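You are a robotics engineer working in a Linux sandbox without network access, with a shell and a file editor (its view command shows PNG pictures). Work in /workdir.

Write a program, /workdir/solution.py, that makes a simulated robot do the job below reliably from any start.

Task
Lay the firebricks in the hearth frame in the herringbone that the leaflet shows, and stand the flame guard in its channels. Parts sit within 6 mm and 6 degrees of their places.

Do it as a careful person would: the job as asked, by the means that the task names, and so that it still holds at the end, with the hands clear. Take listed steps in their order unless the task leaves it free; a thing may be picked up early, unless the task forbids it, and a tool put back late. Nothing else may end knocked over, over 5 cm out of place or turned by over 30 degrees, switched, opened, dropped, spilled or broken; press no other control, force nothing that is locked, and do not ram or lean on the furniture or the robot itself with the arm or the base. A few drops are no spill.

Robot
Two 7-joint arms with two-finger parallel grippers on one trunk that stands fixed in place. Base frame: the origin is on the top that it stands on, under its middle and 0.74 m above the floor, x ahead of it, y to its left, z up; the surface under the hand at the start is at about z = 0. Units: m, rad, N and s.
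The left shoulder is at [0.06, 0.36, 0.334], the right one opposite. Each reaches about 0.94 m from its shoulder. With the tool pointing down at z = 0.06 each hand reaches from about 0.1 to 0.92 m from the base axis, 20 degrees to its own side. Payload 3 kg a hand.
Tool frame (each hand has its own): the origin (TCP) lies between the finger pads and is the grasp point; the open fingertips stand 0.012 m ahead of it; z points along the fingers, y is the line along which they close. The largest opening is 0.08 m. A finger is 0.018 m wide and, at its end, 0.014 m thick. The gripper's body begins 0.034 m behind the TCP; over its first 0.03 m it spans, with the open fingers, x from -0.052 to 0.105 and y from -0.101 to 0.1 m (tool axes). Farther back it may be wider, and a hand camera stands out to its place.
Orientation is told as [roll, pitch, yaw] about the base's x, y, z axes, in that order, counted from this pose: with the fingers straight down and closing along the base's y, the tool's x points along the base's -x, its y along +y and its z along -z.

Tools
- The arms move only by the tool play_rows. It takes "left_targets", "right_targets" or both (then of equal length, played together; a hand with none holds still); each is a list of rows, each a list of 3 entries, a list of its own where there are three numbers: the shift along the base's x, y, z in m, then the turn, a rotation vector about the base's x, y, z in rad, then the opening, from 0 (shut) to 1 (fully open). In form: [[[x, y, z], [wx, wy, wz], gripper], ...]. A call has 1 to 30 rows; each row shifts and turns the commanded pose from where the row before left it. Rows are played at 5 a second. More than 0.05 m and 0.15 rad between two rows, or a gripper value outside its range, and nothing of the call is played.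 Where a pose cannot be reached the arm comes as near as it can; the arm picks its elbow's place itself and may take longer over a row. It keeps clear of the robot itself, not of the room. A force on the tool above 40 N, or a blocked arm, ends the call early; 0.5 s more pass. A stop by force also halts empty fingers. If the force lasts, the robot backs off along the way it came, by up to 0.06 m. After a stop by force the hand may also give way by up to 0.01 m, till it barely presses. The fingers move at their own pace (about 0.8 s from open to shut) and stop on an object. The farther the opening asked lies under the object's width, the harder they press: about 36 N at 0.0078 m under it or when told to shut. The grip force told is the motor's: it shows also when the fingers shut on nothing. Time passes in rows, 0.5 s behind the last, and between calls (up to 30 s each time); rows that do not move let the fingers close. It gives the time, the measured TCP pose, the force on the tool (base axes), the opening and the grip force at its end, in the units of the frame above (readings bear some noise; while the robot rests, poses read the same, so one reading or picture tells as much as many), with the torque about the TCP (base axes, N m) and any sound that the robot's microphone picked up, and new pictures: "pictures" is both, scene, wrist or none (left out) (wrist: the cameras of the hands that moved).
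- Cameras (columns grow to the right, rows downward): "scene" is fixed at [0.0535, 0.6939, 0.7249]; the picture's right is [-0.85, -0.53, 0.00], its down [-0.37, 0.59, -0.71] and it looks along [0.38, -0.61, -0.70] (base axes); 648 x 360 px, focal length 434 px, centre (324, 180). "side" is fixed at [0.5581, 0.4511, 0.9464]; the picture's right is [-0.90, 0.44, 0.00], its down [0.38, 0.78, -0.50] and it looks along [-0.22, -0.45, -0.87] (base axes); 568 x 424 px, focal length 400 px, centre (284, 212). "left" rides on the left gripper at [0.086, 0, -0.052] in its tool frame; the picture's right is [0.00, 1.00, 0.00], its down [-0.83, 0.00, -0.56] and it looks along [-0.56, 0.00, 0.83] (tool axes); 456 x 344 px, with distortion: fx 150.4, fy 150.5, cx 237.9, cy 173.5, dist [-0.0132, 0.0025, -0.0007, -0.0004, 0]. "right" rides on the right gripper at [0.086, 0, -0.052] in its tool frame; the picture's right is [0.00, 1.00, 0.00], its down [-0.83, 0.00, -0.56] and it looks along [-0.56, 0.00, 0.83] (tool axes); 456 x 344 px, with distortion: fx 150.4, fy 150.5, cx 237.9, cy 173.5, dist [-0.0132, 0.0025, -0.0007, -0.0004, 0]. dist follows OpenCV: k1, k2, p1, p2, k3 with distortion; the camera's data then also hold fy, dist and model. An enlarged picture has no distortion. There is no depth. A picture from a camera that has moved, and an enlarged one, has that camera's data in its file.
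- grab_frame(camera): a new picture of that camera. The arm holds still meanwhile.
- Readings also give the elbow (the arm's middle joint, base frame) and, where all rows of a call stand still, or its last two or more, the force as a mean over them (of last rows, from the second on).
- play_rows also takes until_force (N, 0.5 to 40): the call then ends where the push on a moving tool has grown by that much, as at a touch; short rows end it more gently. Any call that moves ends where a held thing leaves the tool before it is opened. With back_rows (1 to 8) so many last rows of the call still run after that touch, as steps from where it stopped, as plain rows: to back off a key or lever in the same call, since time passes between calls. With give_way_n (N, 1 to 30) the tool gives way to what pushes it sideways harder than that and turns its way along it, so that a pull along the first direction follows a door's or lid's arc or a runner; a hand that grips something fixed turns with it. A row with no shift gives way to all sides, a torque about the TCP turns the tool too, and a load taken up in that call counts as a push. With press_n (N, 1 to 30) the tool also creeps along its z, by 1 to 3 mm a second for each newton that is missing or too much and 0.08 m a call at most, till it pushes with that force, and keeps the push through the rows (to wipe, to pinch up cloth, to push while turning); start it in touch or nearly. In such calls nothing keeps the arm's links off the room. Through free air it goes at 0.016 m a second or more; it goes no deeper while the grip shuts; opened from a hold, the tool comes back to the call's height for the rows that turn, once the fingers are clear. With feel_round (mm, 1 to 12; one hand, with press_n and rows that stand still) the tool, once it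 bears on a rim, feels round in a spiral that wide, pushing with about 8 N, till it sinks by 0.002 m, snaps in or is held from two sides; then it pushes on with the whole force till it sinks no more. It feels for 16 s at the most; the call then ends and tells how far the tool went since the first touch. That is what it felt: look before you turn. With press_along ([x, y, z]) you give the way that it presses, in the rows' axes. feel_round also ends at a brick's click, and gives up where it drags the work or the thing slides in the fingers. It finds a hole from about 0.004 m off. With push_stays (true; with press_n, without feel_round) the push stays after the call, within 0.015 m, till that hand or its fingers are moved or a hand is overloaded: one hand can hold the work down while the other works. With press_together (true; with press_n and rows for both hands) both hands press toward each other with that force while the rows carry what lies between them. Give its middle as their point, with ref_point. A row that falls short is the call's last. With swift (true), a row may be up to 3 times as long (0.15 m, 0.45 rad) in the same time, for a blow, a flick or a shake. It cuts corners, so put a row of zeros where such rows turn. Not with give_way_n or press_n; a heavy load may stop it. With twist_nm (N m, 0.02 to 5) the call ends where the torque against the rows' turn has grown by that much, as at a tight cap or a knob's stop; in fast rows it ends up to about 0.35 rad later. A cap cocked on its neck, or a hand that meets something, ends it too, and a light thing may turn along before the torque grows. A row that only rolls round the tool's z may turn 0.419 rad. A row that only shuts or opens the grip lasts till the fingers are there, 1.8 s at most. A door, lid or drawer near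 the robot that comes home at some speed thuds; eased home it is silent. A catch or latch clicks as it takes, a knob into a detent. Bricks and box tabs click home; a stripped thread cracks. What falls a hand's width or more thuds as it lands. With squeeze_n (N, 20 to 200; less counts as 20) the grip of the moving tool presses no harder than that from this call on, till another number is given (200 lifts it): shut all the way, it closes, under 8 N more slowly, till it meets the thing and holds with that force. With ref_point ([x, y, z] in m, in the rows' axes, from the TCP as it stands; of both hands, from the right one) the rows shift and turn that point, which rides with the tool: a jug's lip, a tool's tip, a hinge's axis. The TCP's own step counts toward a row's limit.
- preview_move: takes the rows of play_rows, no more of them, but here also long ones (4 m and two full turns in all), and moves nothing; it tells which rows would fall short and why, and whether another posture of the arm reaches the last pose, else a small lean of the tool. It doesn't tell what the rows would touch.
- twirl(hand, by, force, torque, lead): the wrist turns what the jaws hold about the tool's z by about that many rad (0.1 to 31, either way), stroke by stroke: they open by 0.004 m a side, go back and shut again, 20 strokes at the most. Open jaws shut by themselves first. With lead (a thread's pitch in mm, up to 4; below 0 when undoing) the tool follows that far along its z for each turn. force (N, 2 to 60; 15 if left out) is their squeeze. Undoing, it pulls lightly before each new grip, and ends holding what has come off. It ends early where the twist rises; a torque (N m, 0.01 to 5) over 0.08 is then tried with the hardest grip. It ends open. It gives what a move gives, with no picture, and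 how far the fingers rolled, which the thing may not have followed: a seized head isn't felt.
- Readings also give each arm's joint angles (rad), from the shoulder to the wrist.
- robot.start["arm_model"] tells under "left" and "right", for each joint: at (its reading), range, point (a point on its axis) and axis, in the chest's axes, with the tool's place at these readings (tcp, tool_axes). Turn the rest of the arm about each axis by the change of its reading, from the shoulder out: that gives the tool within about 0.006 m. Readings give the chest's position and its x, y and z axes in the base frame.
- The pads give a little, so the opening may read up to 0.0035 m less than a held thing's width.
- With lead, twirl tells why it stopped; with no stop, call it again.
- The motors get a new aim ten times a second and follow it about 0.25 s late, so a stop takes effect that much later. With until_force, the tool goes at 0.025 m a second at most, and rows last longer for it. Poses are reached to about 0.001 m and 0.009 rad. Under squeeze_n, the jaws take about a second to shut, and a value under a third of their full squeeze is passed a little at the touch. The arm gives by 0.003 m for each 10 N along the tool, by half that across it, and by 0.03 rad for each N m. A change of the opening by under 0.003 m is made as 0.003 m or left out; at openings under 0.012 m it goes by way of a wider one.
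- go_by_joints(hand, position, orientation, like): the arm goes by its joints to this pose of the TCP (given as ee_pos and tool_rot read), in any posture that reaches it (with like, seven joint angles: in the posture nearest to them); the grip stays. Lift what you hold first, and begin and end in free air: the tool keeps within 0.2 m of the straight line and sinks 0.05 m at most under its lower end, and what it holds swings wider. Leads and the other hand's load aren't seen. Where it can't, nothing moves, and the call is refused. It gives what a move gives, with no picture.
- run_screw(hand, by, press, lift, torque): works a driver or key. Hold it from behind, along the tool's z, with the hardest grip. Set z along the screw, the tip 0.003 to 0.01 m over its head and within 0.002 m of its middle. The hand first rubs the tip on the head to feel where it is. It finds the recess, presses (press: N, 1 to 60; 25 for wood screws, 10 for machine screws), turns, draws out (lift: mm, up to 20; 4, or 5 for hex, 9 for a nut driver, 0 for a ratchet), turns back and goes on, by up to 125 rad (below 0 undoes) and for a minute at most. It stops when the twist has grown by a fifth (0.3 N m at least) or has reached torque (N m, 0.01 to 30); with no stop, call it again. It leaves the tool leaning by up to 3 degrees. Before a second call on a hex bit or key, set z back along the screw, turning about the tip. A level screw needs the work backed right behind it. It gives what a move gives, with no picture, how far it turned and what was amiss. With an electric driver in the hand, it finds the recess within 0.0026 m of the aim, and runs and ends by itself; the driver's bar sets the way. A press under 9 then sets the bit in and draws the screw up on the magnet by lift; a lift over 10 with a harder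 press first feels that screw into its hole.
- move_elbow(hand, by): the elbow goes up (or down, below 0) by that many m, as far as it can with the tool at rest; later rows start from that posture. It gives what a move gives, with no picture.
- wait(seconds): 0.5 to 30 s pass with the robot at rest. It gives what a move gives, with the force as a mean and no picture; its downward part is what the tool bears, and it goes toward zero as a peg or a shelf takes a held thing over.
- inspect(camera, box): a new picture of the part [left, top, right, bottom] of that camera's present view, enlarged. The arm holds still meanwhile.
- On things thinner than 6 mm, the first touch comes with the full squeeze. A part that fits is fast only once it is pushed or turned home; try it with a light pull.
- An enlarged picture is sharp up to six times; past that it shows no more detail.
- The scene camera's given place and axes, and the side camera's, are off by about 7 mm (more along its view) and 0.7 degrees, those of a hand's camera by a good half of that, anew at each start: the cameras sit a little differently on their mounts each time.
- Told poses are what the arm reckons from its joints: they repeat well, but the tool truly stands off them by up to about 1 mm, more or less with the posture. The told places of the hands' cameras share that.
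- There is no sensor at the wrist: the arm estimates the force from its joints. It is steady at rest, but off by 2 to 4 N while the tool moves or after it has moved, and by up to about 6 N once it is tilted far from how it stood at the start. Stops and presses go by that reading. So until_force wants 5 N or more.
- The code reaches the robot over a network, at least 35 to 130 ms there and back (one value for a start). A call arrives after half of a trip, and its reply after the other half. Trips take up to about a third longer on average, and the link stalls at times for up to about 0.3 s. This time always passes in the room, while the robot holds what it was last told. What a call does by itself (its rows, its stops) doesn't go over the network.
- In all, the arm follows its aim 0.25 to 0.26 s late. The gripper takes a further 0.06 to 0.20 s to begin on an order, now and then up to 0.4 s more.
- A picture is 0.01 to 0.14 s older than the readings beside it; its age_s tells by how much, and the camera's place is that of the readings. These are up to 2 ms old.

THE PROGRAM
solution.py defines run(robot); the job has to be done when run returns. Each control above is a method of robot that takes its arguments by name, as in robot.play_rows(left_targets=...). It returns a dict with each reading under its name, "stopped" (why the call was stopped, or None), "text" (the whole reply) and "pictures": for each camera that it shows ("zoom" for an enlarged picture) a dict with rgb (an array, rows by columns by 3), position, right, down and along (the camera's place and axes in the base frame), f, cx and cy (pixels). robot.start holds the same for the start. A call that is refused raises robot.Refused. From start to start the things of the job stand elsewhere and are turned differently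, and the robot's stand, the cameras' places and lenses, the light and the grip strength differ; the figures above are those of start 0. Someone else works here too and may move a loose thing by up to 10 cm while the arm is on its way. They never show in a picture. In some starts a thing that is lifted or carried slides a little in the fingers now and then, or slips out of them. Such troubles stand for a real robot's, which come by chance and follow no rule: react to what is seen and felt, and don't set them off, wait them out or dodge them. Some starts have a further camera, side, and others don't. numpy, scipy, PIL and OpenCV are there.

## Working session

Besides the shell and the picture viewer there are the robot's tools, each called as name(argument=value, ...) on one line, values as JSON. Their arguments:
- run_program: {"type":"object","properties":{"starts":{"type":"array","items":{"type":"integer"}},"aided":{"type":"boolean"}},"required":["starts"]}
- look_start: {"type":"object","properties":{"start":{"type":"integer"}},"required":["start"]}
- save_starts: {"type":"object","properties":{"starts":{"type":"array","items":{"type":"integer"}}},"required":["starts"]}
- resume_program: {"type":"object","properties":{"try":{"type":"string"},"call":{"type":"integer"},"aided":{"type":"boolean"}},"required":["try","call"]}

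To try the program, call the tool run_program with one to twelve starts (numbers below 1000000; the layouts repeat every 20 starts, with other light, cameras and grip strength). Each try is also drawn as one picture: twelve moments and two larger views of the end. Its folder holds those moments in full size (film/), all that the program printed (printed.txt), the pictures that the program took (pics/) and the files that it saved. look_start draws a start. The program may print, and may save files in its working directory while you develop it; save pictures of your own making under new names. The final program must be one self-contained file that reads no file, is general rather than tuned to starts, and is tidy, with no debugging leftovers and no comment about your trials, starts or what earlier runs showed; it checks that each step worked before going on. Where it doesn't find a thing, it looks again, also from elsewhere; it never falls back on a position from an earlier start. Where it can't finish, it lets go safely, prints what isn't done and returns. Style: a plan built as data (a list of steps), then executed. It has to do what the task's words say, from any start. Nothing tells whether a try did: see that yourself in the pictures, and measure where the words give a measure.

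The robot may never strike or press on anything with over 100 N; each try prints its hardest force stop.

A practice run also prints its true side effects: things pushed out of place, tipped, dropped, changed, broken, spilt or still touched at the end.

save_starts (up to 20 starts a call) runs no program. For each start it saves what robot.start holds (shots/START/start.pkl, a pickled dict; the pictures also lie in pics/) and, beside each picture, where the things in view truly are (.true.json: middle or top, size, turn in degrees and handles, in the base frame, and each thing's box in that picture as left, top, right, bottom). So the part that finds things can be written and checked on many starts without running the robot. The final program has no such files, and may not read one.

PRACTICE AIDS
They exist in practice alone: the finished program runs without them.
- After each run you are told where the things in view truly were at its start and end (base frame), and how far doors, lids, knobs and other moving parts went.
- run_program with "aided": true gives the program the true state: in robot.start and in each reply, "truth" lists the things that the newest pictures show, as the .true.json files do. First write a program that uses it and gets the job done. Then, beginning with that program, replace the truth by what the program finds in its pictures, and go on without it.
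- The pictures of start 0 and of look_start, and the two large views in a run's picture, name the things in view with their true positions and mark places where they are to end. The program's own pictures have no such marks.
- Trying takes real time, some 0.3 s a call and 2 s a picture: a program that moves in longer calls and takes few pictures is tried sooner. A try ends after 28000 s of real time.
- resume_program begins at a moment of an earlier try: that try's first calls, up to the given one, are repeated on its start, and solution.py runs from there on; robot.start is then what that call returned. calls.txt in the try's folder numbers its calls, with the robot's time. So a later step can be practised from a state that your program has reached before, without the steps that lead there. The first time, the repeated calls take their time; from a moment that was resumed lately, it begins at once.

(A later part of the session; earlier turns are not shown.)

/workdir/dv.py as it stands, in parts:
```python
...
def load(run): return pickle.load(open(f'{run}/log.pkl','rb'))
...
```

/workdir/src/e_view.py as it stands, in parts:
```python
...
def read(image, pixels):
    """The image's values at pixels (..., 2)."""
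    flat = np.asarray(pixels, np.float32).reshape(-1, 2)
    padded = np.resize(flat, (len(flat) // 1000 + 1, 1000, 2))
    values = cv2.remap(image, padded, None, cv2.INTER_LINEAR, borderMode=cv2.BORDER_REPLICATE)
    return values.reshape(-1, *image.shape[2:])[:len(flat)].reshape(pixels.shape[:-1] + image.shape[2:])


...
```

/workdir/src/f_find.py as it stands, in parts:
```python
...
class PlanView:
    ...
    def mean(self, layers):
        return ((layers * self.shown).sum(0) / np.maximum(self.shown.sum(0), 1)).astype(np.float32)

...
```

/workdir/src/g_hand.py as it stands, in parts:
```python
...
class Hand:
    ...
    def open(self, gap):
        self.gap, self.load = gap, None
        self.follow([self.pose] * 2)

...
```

```bash
cd /workdir && cat src/j_guard.py src/k_run.py src/e_view.py
```

```text
# ---------------------------------------------------------------------------------- standing the guard

GUARD_GAP = 0.024                           # the opening round the guard
GUARD_GRIP = pose((0, 0, 0.007 + FINGERTIP)) @ FINGERS_DOWN     # the tool's pose in the guard's frame
LOW_CORNER = pose(GUARD.halves[0] * (1, 0, -1))
SLANT = 0.05                                # with which the guard goes into the first channel
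GUARD_LIFT = 0.05


class Fitter:
    """Takes the flame guard and stands it in the frame's channels."""

    def __init__(self, survey):
        self.survey, self.scene, self.hands = survey, survey.scene, (survey.left, survey.right)

    def stand(self):
        hand = min(self.hands, key=lambda hand: sum(min(hand.effort(*way) for way in self.ways_to(at, GUARD_GRIP)) for at in (
            self.scene.guard.pose, self.scene.frame.pose @ GUARD_IN_FRAME)))
        self.take(hand)
        self.bring(hand)

    def ways_to(self, at, tool):
        """For both ways round, a pose above that of the tool with the guard at `at`, and the way down."""
        return [(raised(at @ turn @ tool, GUARD_LIFT), [at @ turn @ tool]) for turn in half_turns(self.scene.guard)]

    def take(self, hand):
        self.survey.measure_guard(hand)
        guard = self.scene.guard
        hand.gap = GUARD_GAP
        guard.pose = levelled(guard.pose)
        ways = self.ways_to(guard.pose, GUARD_GRIP)
        above, (grip,) = ways[hand.travel(ways)]
        hand.settle(raised(grip, 0.028))
        hand.feel_to(grip)
        hand.settle(grip)
        hand.shut()
        if not 0.0015 < hand.opening < 0.005:
            raise Trouble("the fingers have not closed on the guard")
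        hand.load, hand.held = guard, inverse(GUARD_GRIP)
        hand.feel_to(above, 20)

    def bring(self, hand):
        def find_channels():
            self.survey.follow_hearth(hand.views(self.scene.frame.boxes.corners()))
            return self.scene.frame.pose @ GUARD_IN_FRAME

        self.insert(hand, self.scene.frame.pose @ GUARD_IN_FRAME, find_channels, (0, -0.04, 2 * HALF_HEIGHT))
        if not self.survey.guard_stands(hand):
            raise Trouble("the guard does not stand in its channels")

    def put_back(self, hand):
        seat = self.scene.holders.pose @ GUARD_IN_POSTS
        self.insert(hand, seat, lambda: seat, (0, np.copysign(0.025, -seat[0, 1]), 0))

    def insert(self, hand, seat, look_again, ledge):
        """Stands the guard between two posts. `ledge` is where, from its seat, the guard finds a level surface."""
        guard = hand.load
        turns = half_turns(guard)
        turn = turns[hand.travel(self.ways_to(seat, inverse(hand.held)))]
        for attempt in range(4):
            seat = look_again()
            self.square(hand, seat @ pose(ledge) @ turn)
            try:
                self.let_in(hand, seat @ turn, turns[attempt % 2])
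                break
            except Trouble:
                if not hand.load:
                    raise
                hand.feel_to(raised(seat @ turn @ inverse(hand.held), GUARD_LIFT), 25)
        else:
            raise Trouble("the guard does not go between the posts")
        hand.open(GUARD_GAP)
        guard.pose = seat @ turn
        hand.move(raised(hand.pose, GUARD_LIFT), 0.01)

    @staticmethod
    def square(hand, rest):
        """Presses the guard's lower edge on a level surface. That levels it in the fingers and tells how far it sticks out."""
        tool = rest @ inverse(hand.held)
        above = raised(tool, hand.pose[2, 3] - tool[2, 3])
        hand.move(above)
        hand.settle(raised(tool, 0.018))
        if not hand.touch(raised(tool, -0.006), 14):
            raise Trouble("the guard is not in the fingers as it should be")
        hand.held = inverse(raised(tool, hand.pose[2, 3] - tool[2, 3])) @ rest
        hand.move(above, 0.01)

    @staticmethod
    def let_in(hand, seat, end):
        """Dips one corner into its channel, slides it up to the channel's end and then lowers the other one."""
        def tool(short, height, slant):
            return seat @ end @ LOW_CORNER @ pose((-short, 0, height), (0, slant, 0)) @ inverse(end @ LOW_CORNER) @ inverse(hand.held)

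        dipped = POST_HEIGHT - 0.008
        hand.move(tool(0.005, POST_HEIGHT + 0.016, SLANT), 0.01)
        hand.settle(tool(0.005, POST_HEIGHT + 0.005, SLANT))
        hand.feel_to(tool(0.005, dipped, SLANT), 7)
        hand.touch(tool(-0.005, dipped, SLANT), 7, 0.0005)
        short = (inverse(seat @ end)[:3, :3] @ (tool(0, dipped, SLANT) - hand.pose)[:3, 3])[0] + 0.0008
        hand.settle(tool(short, dipped, SLANT))
        hand.feel_to(tool(short, dipped - 0.002, 0), 10)
        hand.touch(tool(short, -0.001, 0), 14)
        if hand.pose[2, 3] > tool(short, 0.007, 0)[2, 3]:
            raise Trouble("the guard sticks")


# ---------------------------------------------------------------------------------- the plan

TRIES = 6


@dataclass
class Step:
    name: str
    done: Callable[[], bool]
    action: Callable[[], None]
    failures: int = 0


class Job:
    """The hands, what is known of the scene, and the workers that act on it."""

    def __init__(self, robot):
        self.scene, readings = Scene(), dict(robot.start)
        self.hands = left, right = [Hand(robot, side, readings, self.scene) for side in HANDS]
        left.other, right.other = right, left
        self.survey = Survey(self.scene, left, right)
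        self.layer, self.fitter = Layer(self.survey), Fitter(self.survey)

    def is_laid(self, number):
        return number < len(self.survey.places) and self.survey.places[number] in self.scene.laid

    def lay(self, number):
        self.layer.lay(self.survey.places[number])

    def has_room(self):
        return self.survey.parts_known and not self.layer.lack_of_room()

    def recover(self):
        """Frees the hands after a step went wrong; everything is then looked for anew."""
        self.survey.frame_known = self.survey.parts_known = False
        for hand in self.hands:
            if hand.load:
                with suppress(Trouble):
                    hand.feel_to(raised(hand.pose, max(0.0, 0.04 - hand.load.boxes.corners()[:, 2].min())), 25)
                    self.fitter.put_back(hand) if hand.load is self.scene.guard else self.layer.put_aside(hand)
            with suppress(Trouble):
                if hand.load:
                    hand.set_down()
                elif hand.gap == 0:
                    hand.open(min(hand.opening + 0.008, MAX_OPENING))
                if hand.pose[2, 3] < 0.09:
                    hand.move(raised(hand.pose, 0.04), 0.01)

    def withdraw(self):
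        for hand in self.hands:
            hand.park()


def make_plan(job):
    survey = job.survey
    return [
        Step("read the leaflet", lambda: bool(survey.places), survey.read_leaflet),
        Step("find the frame", lambda: survey.frame_known, survey.find_frame),
        *[Step(f"calibrate the {hand.side} camera", lambda hand=hand: hand.calibrated, partial(survey.calibrate, hand)) for hand in job.hands],
        Step("find the parts", lambda: survey.parts_known, survey.find_parts),
        Step("make room for the hand", job.has_room, job.layer.pull_frame),
        *[Step(f"lay brick {n + 1}", partial(job.is_laid, n), partial(job.lay, n)) for n in range(sum(BRICKS.values()))],
        Step("stand the guard", lambda: job.scene.guard_stands, job.fitter.stand),
        Step("check the hearth", lambda: survey.checked, survey.check_hearth),
        Step("withdraw the hands", lambda: all(hand.parked for hand in job.hands), job.withdraw),
    ]


def run(robot):
    job = Job(robot)
    plan = make_plan(job)
    for _ in range(TRIES * len(plan)):
        step = next((step for step in plan if not step.done()), None)
        if not step or step.failures == TRIES:
            break
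        try:
            step.action()
        except Trouble as trouble:
            print(f"{step.name}: {trouble}")
            job.recover()
        step.failures = 0 if step.done() else step.failures + 1
    with suppress(Trouble):
        job.withdraw()
    undone = [step.name for step in plan if not step.done()]
    print("Not done: " + ", ".join(undone) if undone else "The hearth is finished.")
# ---------------------------------------------------------------------------------- pictures and edge fits

RED_LEVEL = 0.14
CAMERA = pose((0.086, 0, -0.052)) @ pose(turn=(0, -0.597, 0)) @ pose(turn=(0, 0, np.pi / 2))    # in the tool frame
PALM = Boxes.spanning((-0.028, 0.028, -0.11, 0.11, -0.12, -0.032))
ROUNDING = {"clay": 0.0015, "iron": 0.0, "mirror": 0.0005}      # radius of the edges
EDGES = [(k, (k + 1) % 3, (k + 2) % 3, s, t) for k in range(3) for s in (-1, 1) for t in (-1, 1)]


@dataclass(eq=False)
class Correction:
    """What a camera's told pose is off by: for all its pictures (its mount), or for those from one pose (its stance)."""
    pose: np.ndarray = field(default_factory=lambda: np.eye(4))


def redness_of(rgb):
    """About 0.28 higher on the bricks than on wood, iron and stone, in light and in shade."""
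    log = np.log(cv2.GaussianBlur(np.asarray(rgb, np.float32), (0, 0), 1.0) + 12)
    return log[..., 0] - 1.55 * log[..., 1] + 0.55 * log[..., 2]


def aimed_at(point, yaw, pitch, reach):
    """The tool pose from which the hand camera has the point in the middle of its picture, `reach` away."""
    tool = tool_pose(0, 0, 0, yaw, pitch)
    return shifted(tool, point - apply(tool @ CAMERA, (0, 0, reach)))


class View:
    """An undistorted picture of a hand camera with its colour cast; `hand` are the parts of the hand that stand in its way."""

    def __init__(self, picture, cast, mount, stance, hand):
        self.told = pose(picture["position"])
        self.told[:3, :3] = Rotation.from_matrix(np.array([picture["right"], picture["down"], picture["along"]]).T).as_matrix()
        self.mount, self.stance, self.hand = mount, stance, hand
        self.focal, self.centre = picture["f"], np.array([picture["cx"], picture["cy"]]) - 0.5
        self.rgb = cv2.GaussianBlur(np.asarray(picture["rgb"], np.float32), (0, 0), 0.7)
        self.redness = redness_of(picture["rgb"]) - cast
        self.grey = self.rgb.mean(2)
        self.bright = np.percentile(self.grey, 80)
        self.size = np.array(self.grey.shape[::-1])

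    @property
    def camera(self):
        return self.told @ self.stance.pose @ self.mount.pose

    @property
    def eye(self):
        return self.camera[:3, 3]

    def project(self, points):
        """Pixels of points, and their depths."""
        local = apply(inverse(self.camera), points)
        return self.focal * local[..., :2] / np.maximum(local[..., 2:], 1e-3) + self.centre, local[..., 2]

    def rays(self, pixels):
        pixels = np.asarray(pixels, float)
        return np.concatenate([(pixels - self.centre) / self.focal, np.ones_like(pixels[..., :1])], -1) @ self.camera[:3, :3].T

    def at_height(self, pixels, z):
        """The points at height z that the pixels show."""
        rays = self.rays(pixels)
        return self.eye + rays * ((z - self.eye[2]) / np.minimum(rays[..., 2], -1e-3))[..., None]

    def shows(self, points, hiders, border=2.0):
        """Which points lie in the picture and are not behind the hand or the hiders."""
        pixels, depth = self.project(points)
        inside = (depth > 0.02) & ((pixels >= border) & (pixels <= self.size - 1 - border)).all(-1)
        inside[inside] = ~(self.hand + hiders).hide(points[inside], self.eye)
        return inside


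def read(image, pixels):
    """The image's values at pixels (..., 2)."""
    flat = np.asarray(pixels, np.float32).reshape(-1, 2)
    padded = np.resize(flat, (len(flat) // 1000 + 1, 1000, 2))
    values = cv2.remap(image, padded, None, cv2.INTER_LINEAR, borderMode=cv2.BORDER_REPLICATE)
    return values.reshape(-1, *image.shape[2:])[:len(flat)].reshape(pixels.shape[:-1] + image.shape[2:])


def edge_samples(view, body, others):
    """Points on the body's edges that the view shows: points, normals in the picture, and which are outline."""
    eye, samples, boxes = view.eye, [], body.boxes
    for a, half in zip(boxes.poses, boxes.halves):
        for k, i, j, s, t in EDGES:
            middle = a[:3, 3] + s * half[i] * a[:3, i] + t * half[j] * a[:3, j]
            front, back = sorted((s * a[:3, i], t * a[:3, j]), key=lambda normal: (normal @ (eye - middle) <= 0, -normal[2]))
            sight, scale = unit(eye - middle), view.focal / np.linalg.norm(eye - middle)
            outline = back @ sight <= 0
            narrowest = 2 * scale * min(s * a[:3, i] @ sight * half[j], t * a[:3, j] @ sight * half[i])
            count = int(min(40 + 200 * half[k], (half[k] - 0.001) * scale / 2))
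            if front @ sight <= 0 or count < 2 or (not outline and (body.finish == "iron" or narrowest < 4)):
                continue
            across = np.cross(a[:3, k], sight)
            bulge = unit(across * np.sign(across @ (front + back)) if outline else front + back)
            line = middle + np.linspace(-1, 1, count + 2)[1:-1, None] * (half[k] - 0.001) * a[:3, k]
            samples.append(np.c_[line, np.tile(np.r_[ROUNDING[body.finish] * (bulge - front - back), a[:3, k], back, outline], (count, 1))])
    sharp, inset, along, outward, outline = np.split(np.concatenate(samples or [np.zeros((0, 13))]), [3, 6, 9, 12], axis=1)
    pixels, depth = view.project(sharp)
    normals = unit(view.project(sharp + 1e-4 * along)[0] - pixels + 1e-12)[:, ::-1] * (1, -1)
    normals *= np.sign(((view.project(sharp + 1e-4 * outward)[0] - pixels) * normals).sum(1))[:, None]
    keep = view.shows(sharp + 0.0003 * unit(eye - sharp), others + boxes.grown(-0.0002), 4)
    tests = [(view.hand, 2.5, 1.0)]
    if body.finish == "iron":
        tests += [(boxes, 0.2, 1.6), (boxes + others, 2.5, 1.6), (others, -3.0, 1.6)]
    for things, aside, beyond in tests:
        keep[keep] = ~things.hide(eye + view.rays((pixels + aside * normals)[keep]) * beyond * depth[keep, None], eye)
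    return (sharp + inset)[keep], normals[keep], outline[keep, 0] > 0


def find_edges(view, pixels, normals, outline, finish, reach):
    """For each pixel, the offset along its normal of the most fitting edge, and that edge's strength (0 to 1)."""
    step, flank = 0.5, 6
    offsets = np.arange(-np.ceil(reach) - 3.5, np.ceil(reach) + 3.51, step)
    lines = pixels[:, None] + offsets[:, None] * normals[:, None]
    strips = lines + np.array([-1.5, 0, 1.5])[:, None, None, None] * (normals[:, ::-1] * (1, -1))[:, None]
    rgb, redness = read(view.rgb, strips).mean(0), read(view.redness, strips).mean(0)
    slope = np.gradient(rgb, step, axis=1)
    steep = np.linalg.norm(slope, axis=2)
    inner, outer = (np.clip((np.roll(redness, n, 1) - RED_LEVEL) / 0.12 + 0.5, 0, 1) for n in (flank, -flank))
    contrast = steep / (np.maximum(np.roll(rgb, flank, 1), np.roll(rgb, -flank, 1)).mean(2) + 20)
    darker = slope.sum(2) < 0
    if finish == "clay":
        against_other = inner * (1 - outer) * np.minimum(contrast / 0.04, 1) * (0.8 + np.minimum(contrast, 0.4) / 2)
        against_red = inner * np.minimum(contrast / 0.15, 1) * np.where(darker, 1.0, 0.7)
        score = np.where(outline[:, None], np.maximum(against_other, 0.55 * against_red), 0.8 * against_red * outer)
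    elif finish == "iron":
        score = ~darker * (1 - inner) * np.minimum(contrast / 0.3, 1) * np.minimum(np.roll(rgb, -flank, 1).mean(2) / (0.55 * view.bright), 1) ** 2
    else:
        score = np.minimum(contrast / 0.12, 1)
    peak = (steep >= np.roll(steep, 1, 1)) & (steep > np.roll(steep, -1, 1)) & (np.abs(offsets) <= reach)
    best = (peak * score * np.exp(-0.7 * (offsets / reach) ** 2)).argmax(1).clip(1, len(offsets) - 2)
    rows = np.arange(len(pixels))
    before, at, after = (steep[rows, best + n] for n in (-1, 0, 1))
    fine = 0.5 * (before - after) / np.minimum(before - 2 * at + after, -1e-6)
    return offsets[best] + step * fine.clip(-1, 1), (peak * score)[rows, best]


def spread(across, height, lean, yaw):
    """Standard deviations of a pose, in its own axes: shifts along x, y, z and turns about them."""
    return np.array([across, across, height, lean, lean, yaw])


STANCE_ERROR = spread(0.0005, 0.0005, 0.0015, 0.0015)
MOUNT_ERROR = spread(0.004, 0.005, 0.01, 0.01)
BLEED = 0.3             # pixels by which a bright ground eats into an outline


def agreement(bodies, few=10):
    """The share of the bodies' edge points that their last fit found, less a little where there were few."""
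    return sum(body.match * body.seen for body in bodies) / (sum(body.seen for body in bodies) + few)


def fit_edges(views, spreads, hiders, search, carrier=None):
    """Moves bodies so that their edges lie on those in the views, looking `search` metres to either side.

    `spreads` gives the uncertainty of each body, and of each camera correction that is to be fitted along.
    A `carrier` is one of the bodies on which all the others ride.
    Sets each body's `seen`, the number of edge points in view, and `match`, the share of them that were found.
    """
    parts = list(spreads)
    bodies = [part for part in parts if isinstance(part, Body)]
    prior = 1 / np.concatenate(list(spreads.values())) ** 2
    moved = np.zeros(len(prior))
    for body in bodies:
        body.match, body.seen = 0.0, 0
    for share in (1.0, 0.7, 0.45, 0.25, 0.12, 0.0):
        found = []
        for body in bodies:
            others = boxes_of(b for b in bodies if b is not body) + hiders
            for view in views:
                if not view.shows(apply(body.pose, FILLING * np.abs(body.shape.corners()).max(0)), Boxes(), -20).any():
                    continue
                points, normals, outline = edge_samples(view, body, others)
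                if not len(points):
                    continue
                pixels, depth = view.project(points)
                reach = float(np.clip(share * search * view.focal / np.median(depth), 2.5, 40))
                miss, strength = find_edges(view, pixels, normals, outline, body.finish, reach)
                miss += outline * BLEED * (body.finish != "mirror")
                pull = np.c_[normals * view.focal, -((pixels - view.centre) * normals).sum(1)] / depth[:, None]
                pull = pull @ view.camera[:3, :3].T
                row = np.zeros((len(points), len(parts), 6))
                for part in (body, carrier, view.stance, view.mount):
                    if part in spreads:
                        axes, sign = (part.pose, 1) if part in bodies else (view.camera, -1)
                        local = sign * pull @ axes[:3, :3]
                        row[:, parts.index(part)] = np.c_[local, np.cross(apply(inverse(axes), points), local)]
                found.append((row.reshape(len(points), -1), miss, strength, outline, np.full(len(points), parts.index(body)),
                              np.full(len(points), 0.3 * reach)))
        if not found:
            return
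        rows, misses, strengths, outlines, owners, scales = map(np.concatenate, zip(*found))
        change = np.zeros(len(prior))
        for loosen in (3.0, 2.0, 1.4, 1.0, 1.0):
            trust = strengths / (1 + ((misses - rows @ change) / (loosen * scales)) ** 2) ** 1.5 / 1.5 ** 2
            change = np.linalg.solve(rows.T @ (trust[:, None] * rows) + np.diag(prior), rows.T @ (trust * misses) - prior * moved)
        moved += change
        for part, (shift, turn) in zip(parts, change.reshape(-1, 2, 3)):
            step = part.pose @ pose(shift, turn) @ inverse(part.pose)
            for rider in bodies if part is carrier else [part]:
                rider.pose = tidy(step @ rider.pose)
    hits = (np.abs(misses - rows @ change) < 1.8) & (strengths > 0.15)
    for body in bodies:
        own = (owners == parts.index(body)) & (outlines | hits)
        body.seen, body.match = int(own.sum()), float(hits[own].sum() / max(own.sum(), 1))
```

```bash
cd /workdir && cat src/f_find.py hooks.py devtail.py rp.py st.py build.py ed.py
```

```text
# ---------------------------------------------------------------------------------- finding things

GRID = 0.002
WORKTOP = (0.10, 0.66, -0.70, 0.70)
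LOOSE = spread(0.005, 0.006, 0.15, 0.08)
ON_TABLE = spread(0.004, 0.0003, 0.001, 0.02)
IN_PLACE = spread(0.0004, 0.0001, 0.001, 0.004)
IN_POSTS = np.array([0.0007, 0.0003, 0.0002, 0.01, 0.001, 0.002])


class PlanView:
    """Pictures laid onto a level plane, on a grid whose rows go with x and whose columns go with y."""

    def __init__(self, views, z, hiders, area=WORKTOP):
        x, y = np.meshgrid(np.arange(area[0], area[1], GRID), np.arange(area[2], area[3], GRID), indexing="ij")
        self.views, self.points = views, np.dstack([x, y, np.full(x.shape, z)])
        self.pixels = [view.project(self.points)[0] for view in views]
        self.shown = np.array([view.shows(self.points, hiders) for view in views])

    def layers(self, image_of):
        return np.array([read(image_of(view), pixels) for view, pixels in zip(self.views, self.pixels)])

    @staticmethod
    def agreed(layers, valid, otherwise=0.0):
        """The least value that any valid layer gives."""
        return np.where(valid.any(0), np.where(valid, layers, np.inf).min(0), otherwise).astype(np.float32)

    def mean(self, layers):
        return ((layers * self.shown).sum(0) / np.maximum(self.shown.sum(0), 1)).astype(np.float32)

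    def peaks(self, terms, turns, count):
        """The best (score, pose) of a pattern. Each term is (image, weight, spans to cover, spans to leave out)."""
        size = int(np.hypot(*np.abs([span for term in terms for span in term[2]]).reshape(-1, 2, 2).max((0, 2))) / GRID) + 1
        u, v = np.mgrid[-size:size + 1, -size:size + 1] * GRID
        best, best_turn = np.full(self.points.shape[:2], -9.0), np.zeros(self.points.shape[:2])
        for turn in turns:
            x, y = u * np.cos(turn) + v * np.sin(turn), v * np.cos(turn) - u * np.sin(turn)

            def within(spans):
                return sum((x >= x0) & (x <= x1) & (y >= y0) & (y <= y1) for x0, x1, y0, y1 in spans) > 0

            score = 0
            for image, weight, cover, leave in terms:
                mask = (within(cover) > within(leave)).astype(np.float32)
                score = score + cv2.filter2D(image, -1, weight * mask / mask.sum(), borderType=cv2.BORDER_CONSTANT)
            best_turn[score > best] = turn
            best = np.maximum(best, score)
        tops = np.argwhere(best >= cv2.dilate(best, np.ones((9, 9))))
        tops = tops[np.argsort(-best[tuple(tops.T)])[:count]]
        return [(best[i, j], flat_pose(*self.points[i, j], best_turn[i, j])) for i, j in tops]


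def oblong(half_x, half_y, more=0.0):
    return [(-half_x - more, half_x + more, -half_y - more, half_y + more)]


def darkness(view):
    return np.clip((0.62 - view.grey / view.bright) / 0.3, 0, 1) * (view.redness < RED_LEVEL)


def clay(view):
    return np.clip((view.redness - RED_LEVEL) / 0.1 + 0.5, 0, 1)


def creases(view):
    log = np.log(view.grey + 15)
    return np.minimum(np.hypot(*np.gradient(log)) / 0.06, 1)


def best_fit(views, bodies, uncertainty, hiders, search):
    """Fits each of the bodies by itself and gives the one whose edges are borne out best."""
    for body, reach in itertools.product(bodies, (search, search / 2)):
        fit_edges(views, {body: uncertainty}, hiders, reach)
    return max(bodies, key=lambda body: agreement([body]))


def frame_guesses(views, hiders):
    """Rough poses that the frame may have: an oblong of iron, or of iron and bricks, with its channels at either side."""
    plan = PlanView(views, 0.014, hiders)
    filled = plan.agreed(np.maximum(plan.layers(darkness), plan.layers(clay)), plan.shown)
    outline = oblong(0.130, 0.114)
    terms = [(filled, 1.0, outline, oblong(0.130, 0.114, -0.008)), (filled, -1.0, oblong(0.130, 0.114, 0.010), outline)]
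    _, middle = plan.peaks(terms, np.arange(0, np.pi, 0.04), 1)[0]
    return [middle @ flat_pose(0, 0, -0.014, turn) @ pose((0, back, 0)) for turn in (0, np.pi) for back in (-0.002, -0.009, -0.016)]


def guard_guesses(views, hiders, area):
    """Where the guard may stand in its holders: a bright line, with a dark post under each end."""
    low, high = (PlanView(views, BOARD_TOP + z, hiders, area) for z in (POST_HEIGHT / 2, 2 * GUARD.halves[0, 2]))
    dark = cv2.morphologyEx(-low.mean(low.layers(lambda view: np.log(view.rgb[..., 0] + 15))), cv2.MORPH_TOPHAT, np.ones((15, 15)))
    dark = np.minimum(dark / 0.8, 1) * low.mean(1 - low.layers(clay))
    bright = high.mean([cv2.morphologyEx(layer, cv2.MORPH_TOPHAT, np.ones((5, 5)))
                        for layer in high.layers(lambda view: np.log(view.rgb[..., 2] + 15))])
    bright = np.minimum(bright / 0.2, 1)
    ends = [(-0.114, -0.098, -0.005, 0.005), (0.098, 0.114, -0.005, 0.005)]
    terms = [(dark, 1.0, ends, []), (dark, -1.0, oblong(0.08, 0.01), []), (high.agreed(high.layers(clay), high.shown), -1.0, oblong(0.11, 0.003), []),
             (bright, 1.0, oblong(0.11, 0.0015), []), (bright, -1.0, oblong(0.11, 0.01), oblong(0.11, 0.005))]
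    return [raised(top, -GUARD.halves[0, 2]) for _, top in high.peaks(terms, np.arange(0, np.pi, 0.015), 5)]


def fit_guard(views, guess, hiders):
    """The guard and its holders, fitted from a guess of the guard's pose."""
    guard, holders = Body(GUARD, guess, "mirror"), Body(POSTS, guess @ inverse(GUARD_IN_POSTS), "iron")
    for search in (0.008, 0.003):
        fit_edges(views, {holders: ON_TABLE, guard: IN_POSTS}, hiders, search, holders)
    return guard, holders


def find_side_wall(views, hiders, nearest):
    """The y at which the top meets the wall on the right: the clearest line a little beyond `nearest`."""
    plan = PlanView(views, 0.0, hiders, (0.12, 0.60, nearest - 0.06, nearest + 0.008))
    log = plan.layers(lambda view: np.log(view.rgb + 15))
    steps = np.median((log[:, :, 4:] - log[:, :, :-4]) * (plan.shown[:, :, 4:] & plan.shown[:, :, :-4])[..., None], 1).mean(0)
    strength = np.linalg.norm(steps, axis=1) + 2 * np.abs(steps[:, 0] - steps[:, 2])
    return plan.points[0, strength.argmax() + 2, 1] if strength.max() > 0.1 else nearest


def find_bricks(views, wanted, known, hiders, tops, area=WORKTOP):
    """Bricks other than the known ones whose top faces lie near these heights; `wanted` says how many of each length."""
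    guesses, found, behind = [], [], boxes_of(known)
    for top in tops:
        plan = PlanView(views, top, hiders + behind, area)
        telling = plan.shown.copy()
        for view, layer in zip(views, telling):
            layer[layer] = ~behind.hide(view.at_height(view.project(plan.points[layer])[0], 0.0), view.eye)
        red = plan.layers(clay)
        red = np.where(telling.any(0), plan.agreed(red, telling), 0.6 * plan.agreed(red, plan.shown))
        edges = plan.mean([cv2.dilate(layer, np.ones((2, 2))) for layer in plan.layers(creases)])
        for cells in (c for c in wanted if wanted[c] > 0):
            face = new_brick(cells, np.eye(4)).half[:2]
            terms = [(red, 1.0, oblong(*face, -0.001), []), (red, -0.45, oblong(*face, 0.006), oblong(*face, 0.001)),
                     (edges, 0.4, oblong(*face, 0.0015), oblong(*face, -0.0015)), (edges, -0.4, oblong(*face, -0.005), [])]
            guesses += [(score + 0.1 * cells, new_brick(cells, shifted(at, (0, 0, -HALF_HEIGHT))))
                        for score, at in plan.peaks(terms, np.arange(0, cells * np.pi / 2, np.pi / 40), 8 + 3 * wanted[cells]) if score > 0.4]
    for _, brick in sorted(guesses, key=lambda guess: -guess[0]):
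        if sum(b.cells == brick.cells for b in found) >= wanted[brick.cells] or brick.boxes.gap_to(boxes_of(found)) < -0.008:
            continue
        others = boxes_of(found) + behind
        fit_edges(views, {brick: LOOSE}, hiders + others, 0.007)
        if is_brick(views, brick, hiders + others) and brick.boxes.gap_to(others) > -0.005:
            found.append(brick)
    return found


def is_brick(views, brick, hiders):
    """Whether the views bear out a fitted brick: its edges are there, and its top is red and has no joint."""
    top = apply(brick.pose, FILLING[FILLING[:, 2] > 0] * (brick.half - (0.005, 0.005, -0.0003)))
    reds = np.concatenate([read(view.redness, view.project(top)[0])[view.shows(top, hiders)] for view in views])
    return brick.match > 0.6 and brick.seen > 20 and len(reds) > 30 and (reds > 0.7 * RED_LEVEL).mean() > 0.93


def red_patches(view):
    """The corners of the red patches that might be the leaflet's plan of the hearth, the squarest first."""
    mask = cv2.morphologyEx((view.redness > RED_LEVEL).astype(np.uint8), cv2.MORPH_CLOSE, np.ones((int(view.focal / 100) + 2,) * 2))
    patches = []
    for contour in cv2.findContours(mask, cv2.RETR_EXTERNAL, cv2.CHAIN_APPROX_NONE)[0]:
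        pixels = contour[:, 0].astype(float)
        rays = view.rays(pixels)
        right, up = -rays[:, 1] / rays[:, 0], rays[:, 2] / rays[:, 0]
        corners = pixels[[(s * right + t * up).argmax() for t in (-1, 1) for s in (-1, 1)]]
        corners += 0.5 * np.sign(corners - corners.mean(0))
        points = view.at_height(corners, PANEL[:, 2])
        misfit = np.abs((points - points.mean(0)) - (PANEL - PANEL.mean(0))).max()
        if misfit < 0.02:
            patches.append((misfit, corners))
    return [corners for _, corners in sorted(patches, key=lambda patch: patch[0])]


def leaflet_pose(view, corners):
    points = view.at_height(corners, PANEL[:, 2])
    x, y, _ = points[0] + points[2] - points[1] - points[3]
    turn = flat_pose(0, 0, 0, np.arctan2(-x, y))
    return shifted(turn, points.mean(0) - apply(turn, PANEL.mean(0)))


def read_pattern(view, corners):
    """The places of the bricks, from the light joints in the leaflet's plan; None where they cannot be made out."""
    size = 40
    to_plan = cv2.getPerspectiveTransform(corners.astype(np.float32), np.float32([(0, 0), (COLUMNS, 0), (0, ROWS), (COLUMNS, ROWS)]) * size)
    plan = cv2.warpPerspective(view.rgb[..., 1], to_plan, (COLUMNS * size, ROWS * size))
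    borders = []
    for row, column, (columns, rows) in itertools.product(range(ROWS), range(COLUMNS), ((2, 1), (1, 2))):
        if column + columns <= COLUMNS and row + rows <= ROWS:
            pair = plan[row * size:(row + rows) * size, column * size:(column + columns) * size]
            profile = (pair if columns == 2 else pair.T)[8:-8, size - 12:size + 12].mean(0)
            borders.append((profile[6:-6].max() - np.median(profile), Place(column, row, columns, rows)))
    borders.sort(key=lambda border: border[0])
    places = [place for _, place in borders[:BRICKS[2]]]
    covered = {(p.column + i, p.row + j) for p in places for i in range(p.columns) for j in range(p.rows)}
    if len(covered) < 2 * BRICKS[2] or borders[BRICKS[2]][0] < 1.5 * borders[BRICKS[2] - 1][0]:
        return None
    return places + [Place(i, j, 1, 1) for i in range(COLUMNS) for j in range(ROWS) if (i, j) not in covered]


_hook(Survey, 'read_leaflet', lambda r, s: _b(s.scene.leaflet))
_hook(Survey, 'find_frame', lambda r, s: _b(s.scene.frame))
_hook(Survey, 'calibrate', lambda r, s, h: f"{h.side} {h.mount.pose[:3,3]*1000} {turn_between(np.eye(4),h.mount.pose)*1000} {_b(s.scene.frame)} leaflet {_fmt(s.scene.leaflet.pose)} {s.scene.leaflet.match:.2f}")
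_hook(Survey, 'find_parts', lambda r, s: f"laid {len(s.scene.laid)} loose {len(s.scene.loose)} wall {s.scene.wall:.3f} guard {s.scene.guard and _b(s.scene.guard)}\n" + '\n'.join('      ' + _fmt(b.pose) + f" {b.cells} m{b.match:.2f}" for b in s.scene.loose))
_hook(Survey, 'follow_hearth', lambda r, s, v: _b(s.scene.frame))
_hook(Survey, 'is_seated', lambda r, s, v, p, b: f"{r} off{_fmt(inverse(s.scene.frame.pose @ p.pose) @ b.pose)} {_b(b)}")
_hook(Layer, 'bring')
_hook(Layer, 'lay', before=lambda s, p: f"==== {p}")
_hook(Layer, 'choose', lambda r, s, *a, **k: r and f"{'ROUGH ' if not a[1] else ''}{'HARD ' if a[2]>9 else ''}{r[0].side} cost {r[1].cost:.2f} room {s.room_for(r[1])*1000:.1f} brick {_fmt(r[1].brick.pose @ r[1].turn)} tool {_fmt(r[1].tool)} aside {r[1].aside}")
_hook(Layer, 'take', lambda r, s, h, g: f"{r} opening {h.opening} q{h.joints}")
_hook(Layer, 'check_hold', lambda r, s, h, v: f"tool-in-brick {_fmt(inverse(h.held))} {_b(h.load)}")
_hook(Layer, 'aim', lambda r, s, p: f"{(inverse(s.scene.frame.pose) @ r[0])[:2,3]*1000 - p.centre*1000} free {r[1]}")
_hook(Layer, 'let_in', lambda r, h, a, se, d: f"drop {d*1000:.1f} miss {(h.pose[:3,3]-raised(se,d)[:3,3])*1000} {turn_between(se,h.pose)*1000} F{h.readings[h.side+'_wrist_force']}")
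_hook(Layer, 'put_aside', lambda r, s, h: _fmt(h.pose))
_hook(Hand, 'swing', lambda r, h, q: f"{r} {h.side} -> {q} off {np.abs(h.joints-q).max():.3f}")
_hook(Survey, 'measure_guard', lambda r, s, h: f"{_b(s.scene.guard)} holders {s.scene.holders.match:.2f}")
_hook(Survey, 'guard_stands', lambda r, s, h: f"{r} off {_fmt(inverse(s.scene.frame.pose @ GUARD_IN_FRAME) @ s.scene.guard.pose)} {_b(s.scene.guard)}")
_hook(Fitter, 'take', lambda r, s, h: f"{h.side} {h.opening} {_b(s.scene.guard)} q{h.joints}")
_hook(Fitter, 'square', lambda r, h, rest: f"{_fmt(inverse(h.held))} {_b(h.load)}")
_hook(Fitter, 'let_in', lambda r, h, seat, end: f"{_fmt(inverse(seat) @ h.load.pose)} {_b(h.load)}")
_hook(Hand, 'touch', lambda r, h, *a: f"{r} short {(h.pose[:3,3]-a[0][:3,3])*1000} F{h.readings[h.side+'_wrist_force']} {h.load and _b(h.load)}")
_hook(Layer, 'pull_frame', lambda r, s: _b(s.scene.frame), before=lambda s: s.lack_of_room())
_hook(Fitter, 'put_back', lambda r, s, h: _b(s.scene.guard))


# ==== development wrapper (not part of the final program)
import pickle as _pk, time as _tm, traceback as _tb, functools as _ft
np.set_printoptions(precision=1, suppress=True, linewidth=200)
_D = dict(log=[], truth={}, out=None, job=None, depth=0)
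def P(*a):
    print(f"[{len(_D['log'])}]", *a, file=_D['out'], flush=True)
def _slim(r):
    r = dict(r)
    r['pictures'] = {k: {a: b for a, b in p.items() if a != 'rgb'} for k, p in r.get('pictures', {}).items()}
    return r
class _Rec:
    def __init__(s, robot):
        s.r, s.Refused, s.start = robot, robot.Refused, robot.start
    def __getattr__(s, name):
        def call(**k):
            try: r = getattr(s.r, name)(**k)
            except s.Refused as e:
                _D['log'].append((name, k, str(e))); P('REFUSED', name, e); raise
            _D['log'].append((name, k, _slim(r)))
            if r.get('truth'): _D['truth'] = r['truth']
            if r.get('stopped'): P('STOP', name, r['stopped'])
            t = [l for l in r['text'].split('\n') if l.strip() and not l.startswith(('left_', 'right_', 'clock', 'chest'))]
            if name in ('play_rows', 'go_by_joints') and any(w in r['text'] for w in ('short', 'sound', 'thud', 'click')): P('TEXT', ' '.join(t)[:300])
            return r
        return call
def _fmt(a):
    return f"({a[0,3]*1000:.1f},{a[1,3]*1000:.1f},{a[2,3]*1000:.1f} y{np.degrees(yaw_of(a)):.1f} t{np.degrees(tilt_of(a)):.1f})"
def _err(b):
    T = [t for t in _D['truth'] or [] if 'firebrick' in t['name'] and 'leaflet' not in t['name']] if b.finish == 'clay' else [t for t in _D['truth'] or [] if t['name'] == ('flame guard' if b.shape is GUARD else 'hearth frame')]
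    if not T: return ''
    p = apply(b.pose, (0, 0.009, 0.015)) if b.shape is FRAME else b.position
    t = min(T, key=lambda t: np.linalg.norm(p - t['centre']))
    return f"err{(p - t['centre'])*1000} {wrap(np.degrees(yaw_of(b.pose)) - t['yaw'], 90):.1f}/{np.degrees(tilt_of(b.pose)) - t['tilt']:.1f}"
def _hook(cls, name, after=None, before=None):
    f = getattr(cls, name)
    @_ft.wraps(f)
    def g(*a, **k):
        t = _tm.time()
        if before: P(name, before(*a, **k))
        try: r = f(*a, **k)
        except Trouble as e:
            P(name, 'TROUBLE', e); raise
        if after: P(name, after(r, *a, **k), f"{_tm.time()-t:.0f}s")
        return r
    setattr(cls, name, staticmethod(g) if isinstance(cls.__dict__[name], staticmethod) else g)
def _b(b): return f"{b.cells if b.finish=='clay' else ''}{_fmt(b.pose)} m{b.match:.2f}/{b.seen} {_err(b)}"
exec(_HOOKS)
_run = run
def run(robot):
    _D['out'] = _D['out'] or open('out.txt', 'w'); _D['truth'] = robot.start.get('truth')
    try: _run(_Rec(robot))
    except Exception:
        P(_tb.format_exc()); print('CRASH', _tb.format_exc()[-300:])
    finally:
        if not _D.get('replay'): _pk.dump((robot.start, _D['log']), open('log.pkl', 'wb'))
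"""Offline replay: replay(run, upto, cap) runs the dev build on the logged replies."""
import pickle,glob,cv2,numpy as np,sys,os,io,types
sys.path.insert(0,'/workdir')
import build,dv
from dv import mont,draw
class Stop(BaseException): pass
class Replay:
    replay=True
    class Refused(Exception): pass
    def __init__(s,run,upto=10**9):
        s.start,s.log=pickle.load(open(f'{run}/log.pkl','rb')); s.k=0; s.upto=upto
        z=sorted(glob.glob(f'{run}/pics/*_zoom.png'),key=lambda f:int(os.path.basename(f).split('_')[0]))
        ks=[k for k,c in enumerate(s.log) if c[0]=='inspect']; s.png=dict(zip(ks,z)); assert len(ks)==len(z),(len(ks),len(z))
    def reply(s,k):
        r=dict(s.log[k][2])
        if k in s.png: r['pictures']={'zoom':dict(r['pictures']['zoom'],rgb=cv2.imread(s.png[k])[...,::-1].copy())}
        return r
    def __getattr__(s,name):
        def call(**kw):
            if s.k>=min(s.upto,len(s.log)): raise Stop()
            n,a,r=s.log[s.k]
            if n!=name: print('DIVERGED at',s.k,n,name); raise Stop()
            s.k+=1
            if isinstance(r,str): raise s.Refused(r)
            return s.reply(s.k-1)
        return call
def module(out=None):
    m=types.ModuleType('sol'); sys.modules['sol']=m; exec(compile(build.dev(),'solution.py','exec'),m.__dict__); m._D['out']=out or io.StringIO(); m._D['replay']=True; dv.G=m.__dict__; return m
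def replay(run,upto=10**9,out=None,setup=None):
    m=module(out); J=m.Job; box={}
    class Job(J):
        def __init__(s,r): J.__init__(s,r); box['job']=s
    m.Job=Job
    if setup: setup(m)
    try: m.run(Replay(run,upto))
    except Stop: pass
    return m,box['job']
def view_at(m,R,k,mount,cast=None):
    """The view of log entry k (an inspect call)."""
    r=R.reply(k); side=R.log[k][1]['camera']; p=r['pictures']['zoom']
    if cast is None: cast=float(np.median(m.redness_of(R.start['pictures'][side]['rgb'])))
    v=m.View(p,cast,mount,m.Correction(),m.Boxes())
    v.hand=(m.finger_boxes(next(c[2][side+'_opening'] for c in R.log[k::-1] if side+'_opening' in c[2] and not isinstance(c[2],str))).grown(0.0015)+m.PALM).at(v.told@m.inverse(m.CAMERA)); v.reply=r; v.side=side; return v
"""Summary of runs: python st.py 015"""
import sys,glob,re,pickle
for d in sorted(glob.glob(f'runs/{sys.argv[1]}_start*'),key=lambda d:int(d.split('start')[1])):
    L=open(d+'/out.txt').read().split('\n'); print('==',d,L[-2][:8])
    last=None
    for l in L:
        if any(w in l for w in ('TROUBLE','REFUSED','TEXT','Traceback','Error','ROUGH','HARD','pull_frame','take False','swing False','is_seated False','put_')) or ('STOP' in l and 'as much as was asked' not in l):
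            key=l.split('TROUBLE')[-1] if 'TROUBLE' in l else l
            if key!=last: print('  ',l[:int(sys.argv[2]) if len(sys.argv)>2 else 170])
            last=key
import glob,sys
src=''.join(open(f).read() for f in sorted(glob.glob('/workdir/src/*.py')))
PROBE=[a for a in sys.argv[1:] if a.endswith('.py')]
def dev(): return src+'\n_HOOKS = '+repr(open('/workdir/hooks.py').read()+''.join(open(p).read() for p in PROBE))+'\n'+open('/workdir/devtail.py').read()
if __name__=='__main__':
    s=src if 'final' in sys.argv else dev(); compile(s,'s','exec'); open('/workdir/solution.py','w').write(s); print(len(s.split('\n')),'lines')
def sub(f,a,b):
    f='/workdir/'+(f if '/' in f or f.endswith('.py') and not f[1]=='_' else 'src/'+f)
    s=open(f).read(); assert s.count(a)==1,(f,a[:60],s.count(a)); open(f,'w').write(s.replace(a,b))
def between(f,a,b,new):
    f='/workdir/src/'+f; s=open(f).read(); i=s.index(a); j=s.index(b,i+1) if b else len(s); open(f,'w').write(s[:i]+new+s[j:])
```

```bash
cd /workdir && ls runs/018_start22 && cat runs/018_start22/printed.txt | head -20 && python - <<'E'
import pickle
s,l=pickle.load(open('runs/018_start22/log.pkl','rb'))
for c in l[::-1]:
    if not isinstance(c[2],str) and c[2].get('truth'):
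        for t in c[2]['truth']: print(t)
        break
E
cat src/b_geom.py | grep -n "def \|^class\|^[A-Z]"
```

```text
calls.txt
film
film.png
log.pkl
out.txt
pics
printed.txt
solution.py
lay brick 6: the right hand has lost what it held
lay brick 11: the right hand has lost what it held
lay brick 12: the hand has no room at the place
lay brick 12: the left hand has lost what it held
The hearth is finished.
{'name': 'hearth frame', 'centre': [0.34, -0.092, 0.015], 'size': [0.259, 0.227, 0.03], 'yaw': 6.0, 'tilt': 0, 'foot_top_z': [0.0, 0.03]}
{'name': 'long firebrick', 'centre': [0.363, -0.074, 0.015], 'size': [0.099, 0.049, 0.022], 'yaw': 6.0, 'tilt': 0, 'foot_top_z': [0.004, 0.026]}
{'name': 'square firebrick', 'centre': [0.447, -0.166, 0.015], 'size': [0.049, 0.049, 0.022], 'yaw': -174.0, 'tilt': 0, 'foot_top_z': [0.004, 0.026]}
{'name': 'long firebrick', 'centre': [0.287, -0.055, 0.015], 'size': [0.099, 0.049, 0.022], 'yaw': 95.0, 'tilt': 0, 'foot_top_z': [0.004, 0.026]}
{'name': 'square firebrick', 'centre': [0.334, -0.026, 0.015], 'size': [0.049, 0.049, 0.022], 'yaw': 5.0, 'tilt': 0, 'foot_top_z': [0.004, 0.026]}
{'name': 'long firebrick', 'centre': [0.409, -0.019, 0.015], 'size': [0.099, 0.049, 0.022], 'yaw': -174.0, 'tilt': 0, 'foot_top_z': [0.004, 0.026]}
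{'name': 'long firebrick', 'centre': [0.241, -0.111, 0.015], 'size': [0.099, 0.049, 0.022], 'yaw': -84.0, 'tilt': 0, 'foot_top_z': [0.004, 0.026]}
{'name': 'long firebrick', 'centre': [0.395, -0.146, 0.015], 'size': [0.099, 0.049, 0.022], 'yaw': -84.0, 'tilt': 0, 'foot_top_z': [0.004, 0.026]}
{'name': 'long firebrick', 'centre': [0.441, -0.091, 0.015], 'size': [0.099, 0.049, 0.022], 'yaw': 96.0, 'tilt': 0, 'foot_top_z': [0.004, 0.026]}
{'name': 'long firebrick', 'centre': [0.274, -0.183, 0.015], 'size': [0.099, 0.049, 0.022], 'yaw': 6.0, 'tilt': 0, 'foot_top_z': [0.004, 0.026]}
{'name': 'square firebrick', 'centre': [0.349, -0.176, 0.015], 'size': [0.049, 0.049, 0.022], 'yaw': 96.0, 'tilt': 0, 'foot_top_z': [0.004, 0.026]}
{'name': 'square firebrick', 'centre': [0.233, -0.037, 0.015], 'size': [0.049, 0.049, 0.022], 'yaw': -84.0, 'tilt': 0, 'foot_top_z': [0.004, 0.026]}
{'name': 'long firebrick', 'centre': [0.318, -0.129, 0.015], 'size': [0.099, 0.049, 0.022], 'yaw': 6.0, 'tilt': 0, 'foot_top_z': [0.004, 0.026]}
{'name': 'flame guard', 'centre': [0.329, 0.014, 0.034], 'size': [0.22, 0.003, 0.06], 'yaw': -174.0, 'tilt': 0, 'foot_top_z': [0.004, 0.064]}
3:def pose(position=(0, 0, 0), turn=(0, 0, 0)):
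11:def flat_pose(x, y, z, yaw=0.0):
15:def shifted(a, by):
19:def raised(a, by):
23:def inverse(a):
30:def tidy(a):
35:def apply(a, points):
39:def turn_between(a, b):
44:def angle(a, b):
48:def distance(a, b):
52:def yaw_of(a):
56:def tilt_of(a):
60:def levelled(a):
64:def wrap(angle, period=2 * np.pi):
68:def unit(v):
72:FINGERS_DOWN = pose(turn=(0, np.pi, 0))
73:CORNERS = np.array(list(itertools.product((-1.0, 1.0), repeat=3)))
74:FILLING = np.array(list(itertools.product(np.linspace(-1, 1, 9), np.linspace(-1, 1, 9), (-1.0, 1.0))))
77:def tool_pose(x, y, z, yaw=0.0, pitch=0.0):
82:class Boxes:
85:    def __init__(self, poses=(), halves=()):
90:    def spanning(cls, *spans):
95:    def __len__(self):
98:    def __add__(self, other):
101:    def at(self, a):
104:    def grown(self, by):
107:    def corners(self):
110:    def local(self, points):
114:    def distance_to(self, points):
121:    def gap_to(self, other):
134:    def hide(self, points, eye):
```

```bash
cd /workdir && cat > sc.py <<'E'
"""End-state errors from the last truth in aided logs: python sc.py 018"""
import sys,glob,pickle,numpy as np
def score(T):
    f=next(t for t in T if t['name']=='hearth frame'); a=np.radians(f['yaw']); R=np.array([[np.cos(a),np.sin(a)],[-np.sin(a),np.cos(a)]])
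    g=[t for t in T if t['name']=='flame guard']
    best=None
    for s in (1,-1):
        loc=lambda t:s*R@(np.array(t['centre'][:2])-f['centre'][:2])+(0,0.009)
        errs=[];cells=set()
        for t in T:
            if t['name'] in('long firebrick','square firebrick'):
                p=loc(t); d=(t['yaw']-f['yaw']+45)%90-45; k=round((t['yaw']-f['yaw']-d)/90)%2
                n=np.array([1,1]) if 'square' in t['name'] else np.array([(2,1),(1,2)][k])
                c=np.round(p/0.05+(2.5,2)-n/2); e=p-(c+n/2-(2.5,2))*0.05
                cells|={(c[0]+i,c[1]+j) for i in range(n[0]) for j in range(n[1]) if 0<=c[0]+i<5 and 0<=c[1]+j<4}
                errs.append((np.hypot(*e)*1000,abs(d),abs(t['centre'][2]-0.015)*1000,t['tilt']))
        ge=g and (np.linalg.norm(np.r_[loc(g[0])-(0,0.115),g[0]['centre'][2]-0.034])*1000,abs((g[0]['yaw']-f['yaw']+90)%180-90),g[0]['tilt'])
        r=(np.mean(errs,0)[0],np.max(errs,0),len(errs),len(cells),ge)
        if best is None or r[0]<best[0]: best=r
    return best
if __name__=='__main__':
  for d in sorted(glob.glob(f'runs/{sys.argv[1]}_start*'),key=lambda d:int(d.split('start')[1])):
    s,l=pickle.load(open(d+'/log.pkl','rb'))
    Ts=[c[2]['truth'] for c in l if not isinstance(c[2],str) and c[2].get('truth')]
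    T=next((T for T in Ts[::-1] if sum('firebrick' in t['name'] and 'leaflet' not in t['name'] for t in T)>=12 and any(t['name']=='hearth frame' for t in T)),None)
    if T is None: print(d,'no truth'); continue
    m,mx,n,c,g=score(T); ok=c==20 and mx[0]<6 and mx[1]<6 and mx[2]<3 and g and g[0]<6
    clock=next(c[2]['clock'] for c in l[::-1] if not isinstance(c[2],str) and 'clock' in c[2])
    print(d[5:],'OK ' if ok else 'BAD',f'cells {c} max {mx[0]:.1f}mm {mx[1]:.0f}deg z{mx[2]:.0f} guard',g and np.round(g,1),f'calls {len(l)} t {clock:.0f}', open(d+'/printed.txt').read().strip().split('\n')[-1][:40])
E
python sc.py 018
```

```text
018_start22 OK  cells 20 max 1.8mm 1deg z0 guard [0.6 0.  0. ] calls 696 t 868 The hearth is finished.
018_start23 OK  cells 20 max 1.9mm 1deg z0 guard [0.5 0.  0. ] calls 667 t 809 The hearth is finished.
018_start24 BAD cells 20 max 2.8mm 1deg z0 guard [347.1   7.    8. ] calls 962 t 1325 Not done: stand the guard, check the hea
018_start25 OK  cells 20 max 2.4mm 1deg z0 guard [0.2 0.  0. ] calls 597 t 738 The hearth is finished.
018_start26 OK  cells 20 max 1.8mm 1deg z0 guard [0.9 0.  0. ] calls 656 t 825 The hearth is finished.
018_start27 OK  cells 20 max 2.6mm 2deg z0 guard [0.2 0.  0. ] calls 749 t 888 The hearth is finished.
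018_start28 BAD cells 20 max 3.1mm 1deg z0 guard [374.1   5.    0. ] calls 753 t 944 Not done: lay brick 12, stand the guard,
018_start30 OK  cells 20 max 2.3mm 1deg z0 guard [1. 0. 0.] calls 626 t 838 The hearth is finished.
018_start31 OK  cells 20 max 2.0mm 1deg z0 guard [0.6 0.  0. ] calls 691 t 879 The hearth is finished.
018_start32 OK  cells 20 max 2.0mm 1deg z0 guard [1. 0. 0.] calls 604 t 723 The hearth is finished.
018_start33 OK  cells 20 max 3.1mm 1deg z0 guard [0.3 0.  0. ] calls 706 t 892 The hearth is finished.
018_start37 OK  cells 20 max 2.6mm 1deg z0 guard [1.4 0.  0. ] calls 530 t 652 The hearth is finished.
```

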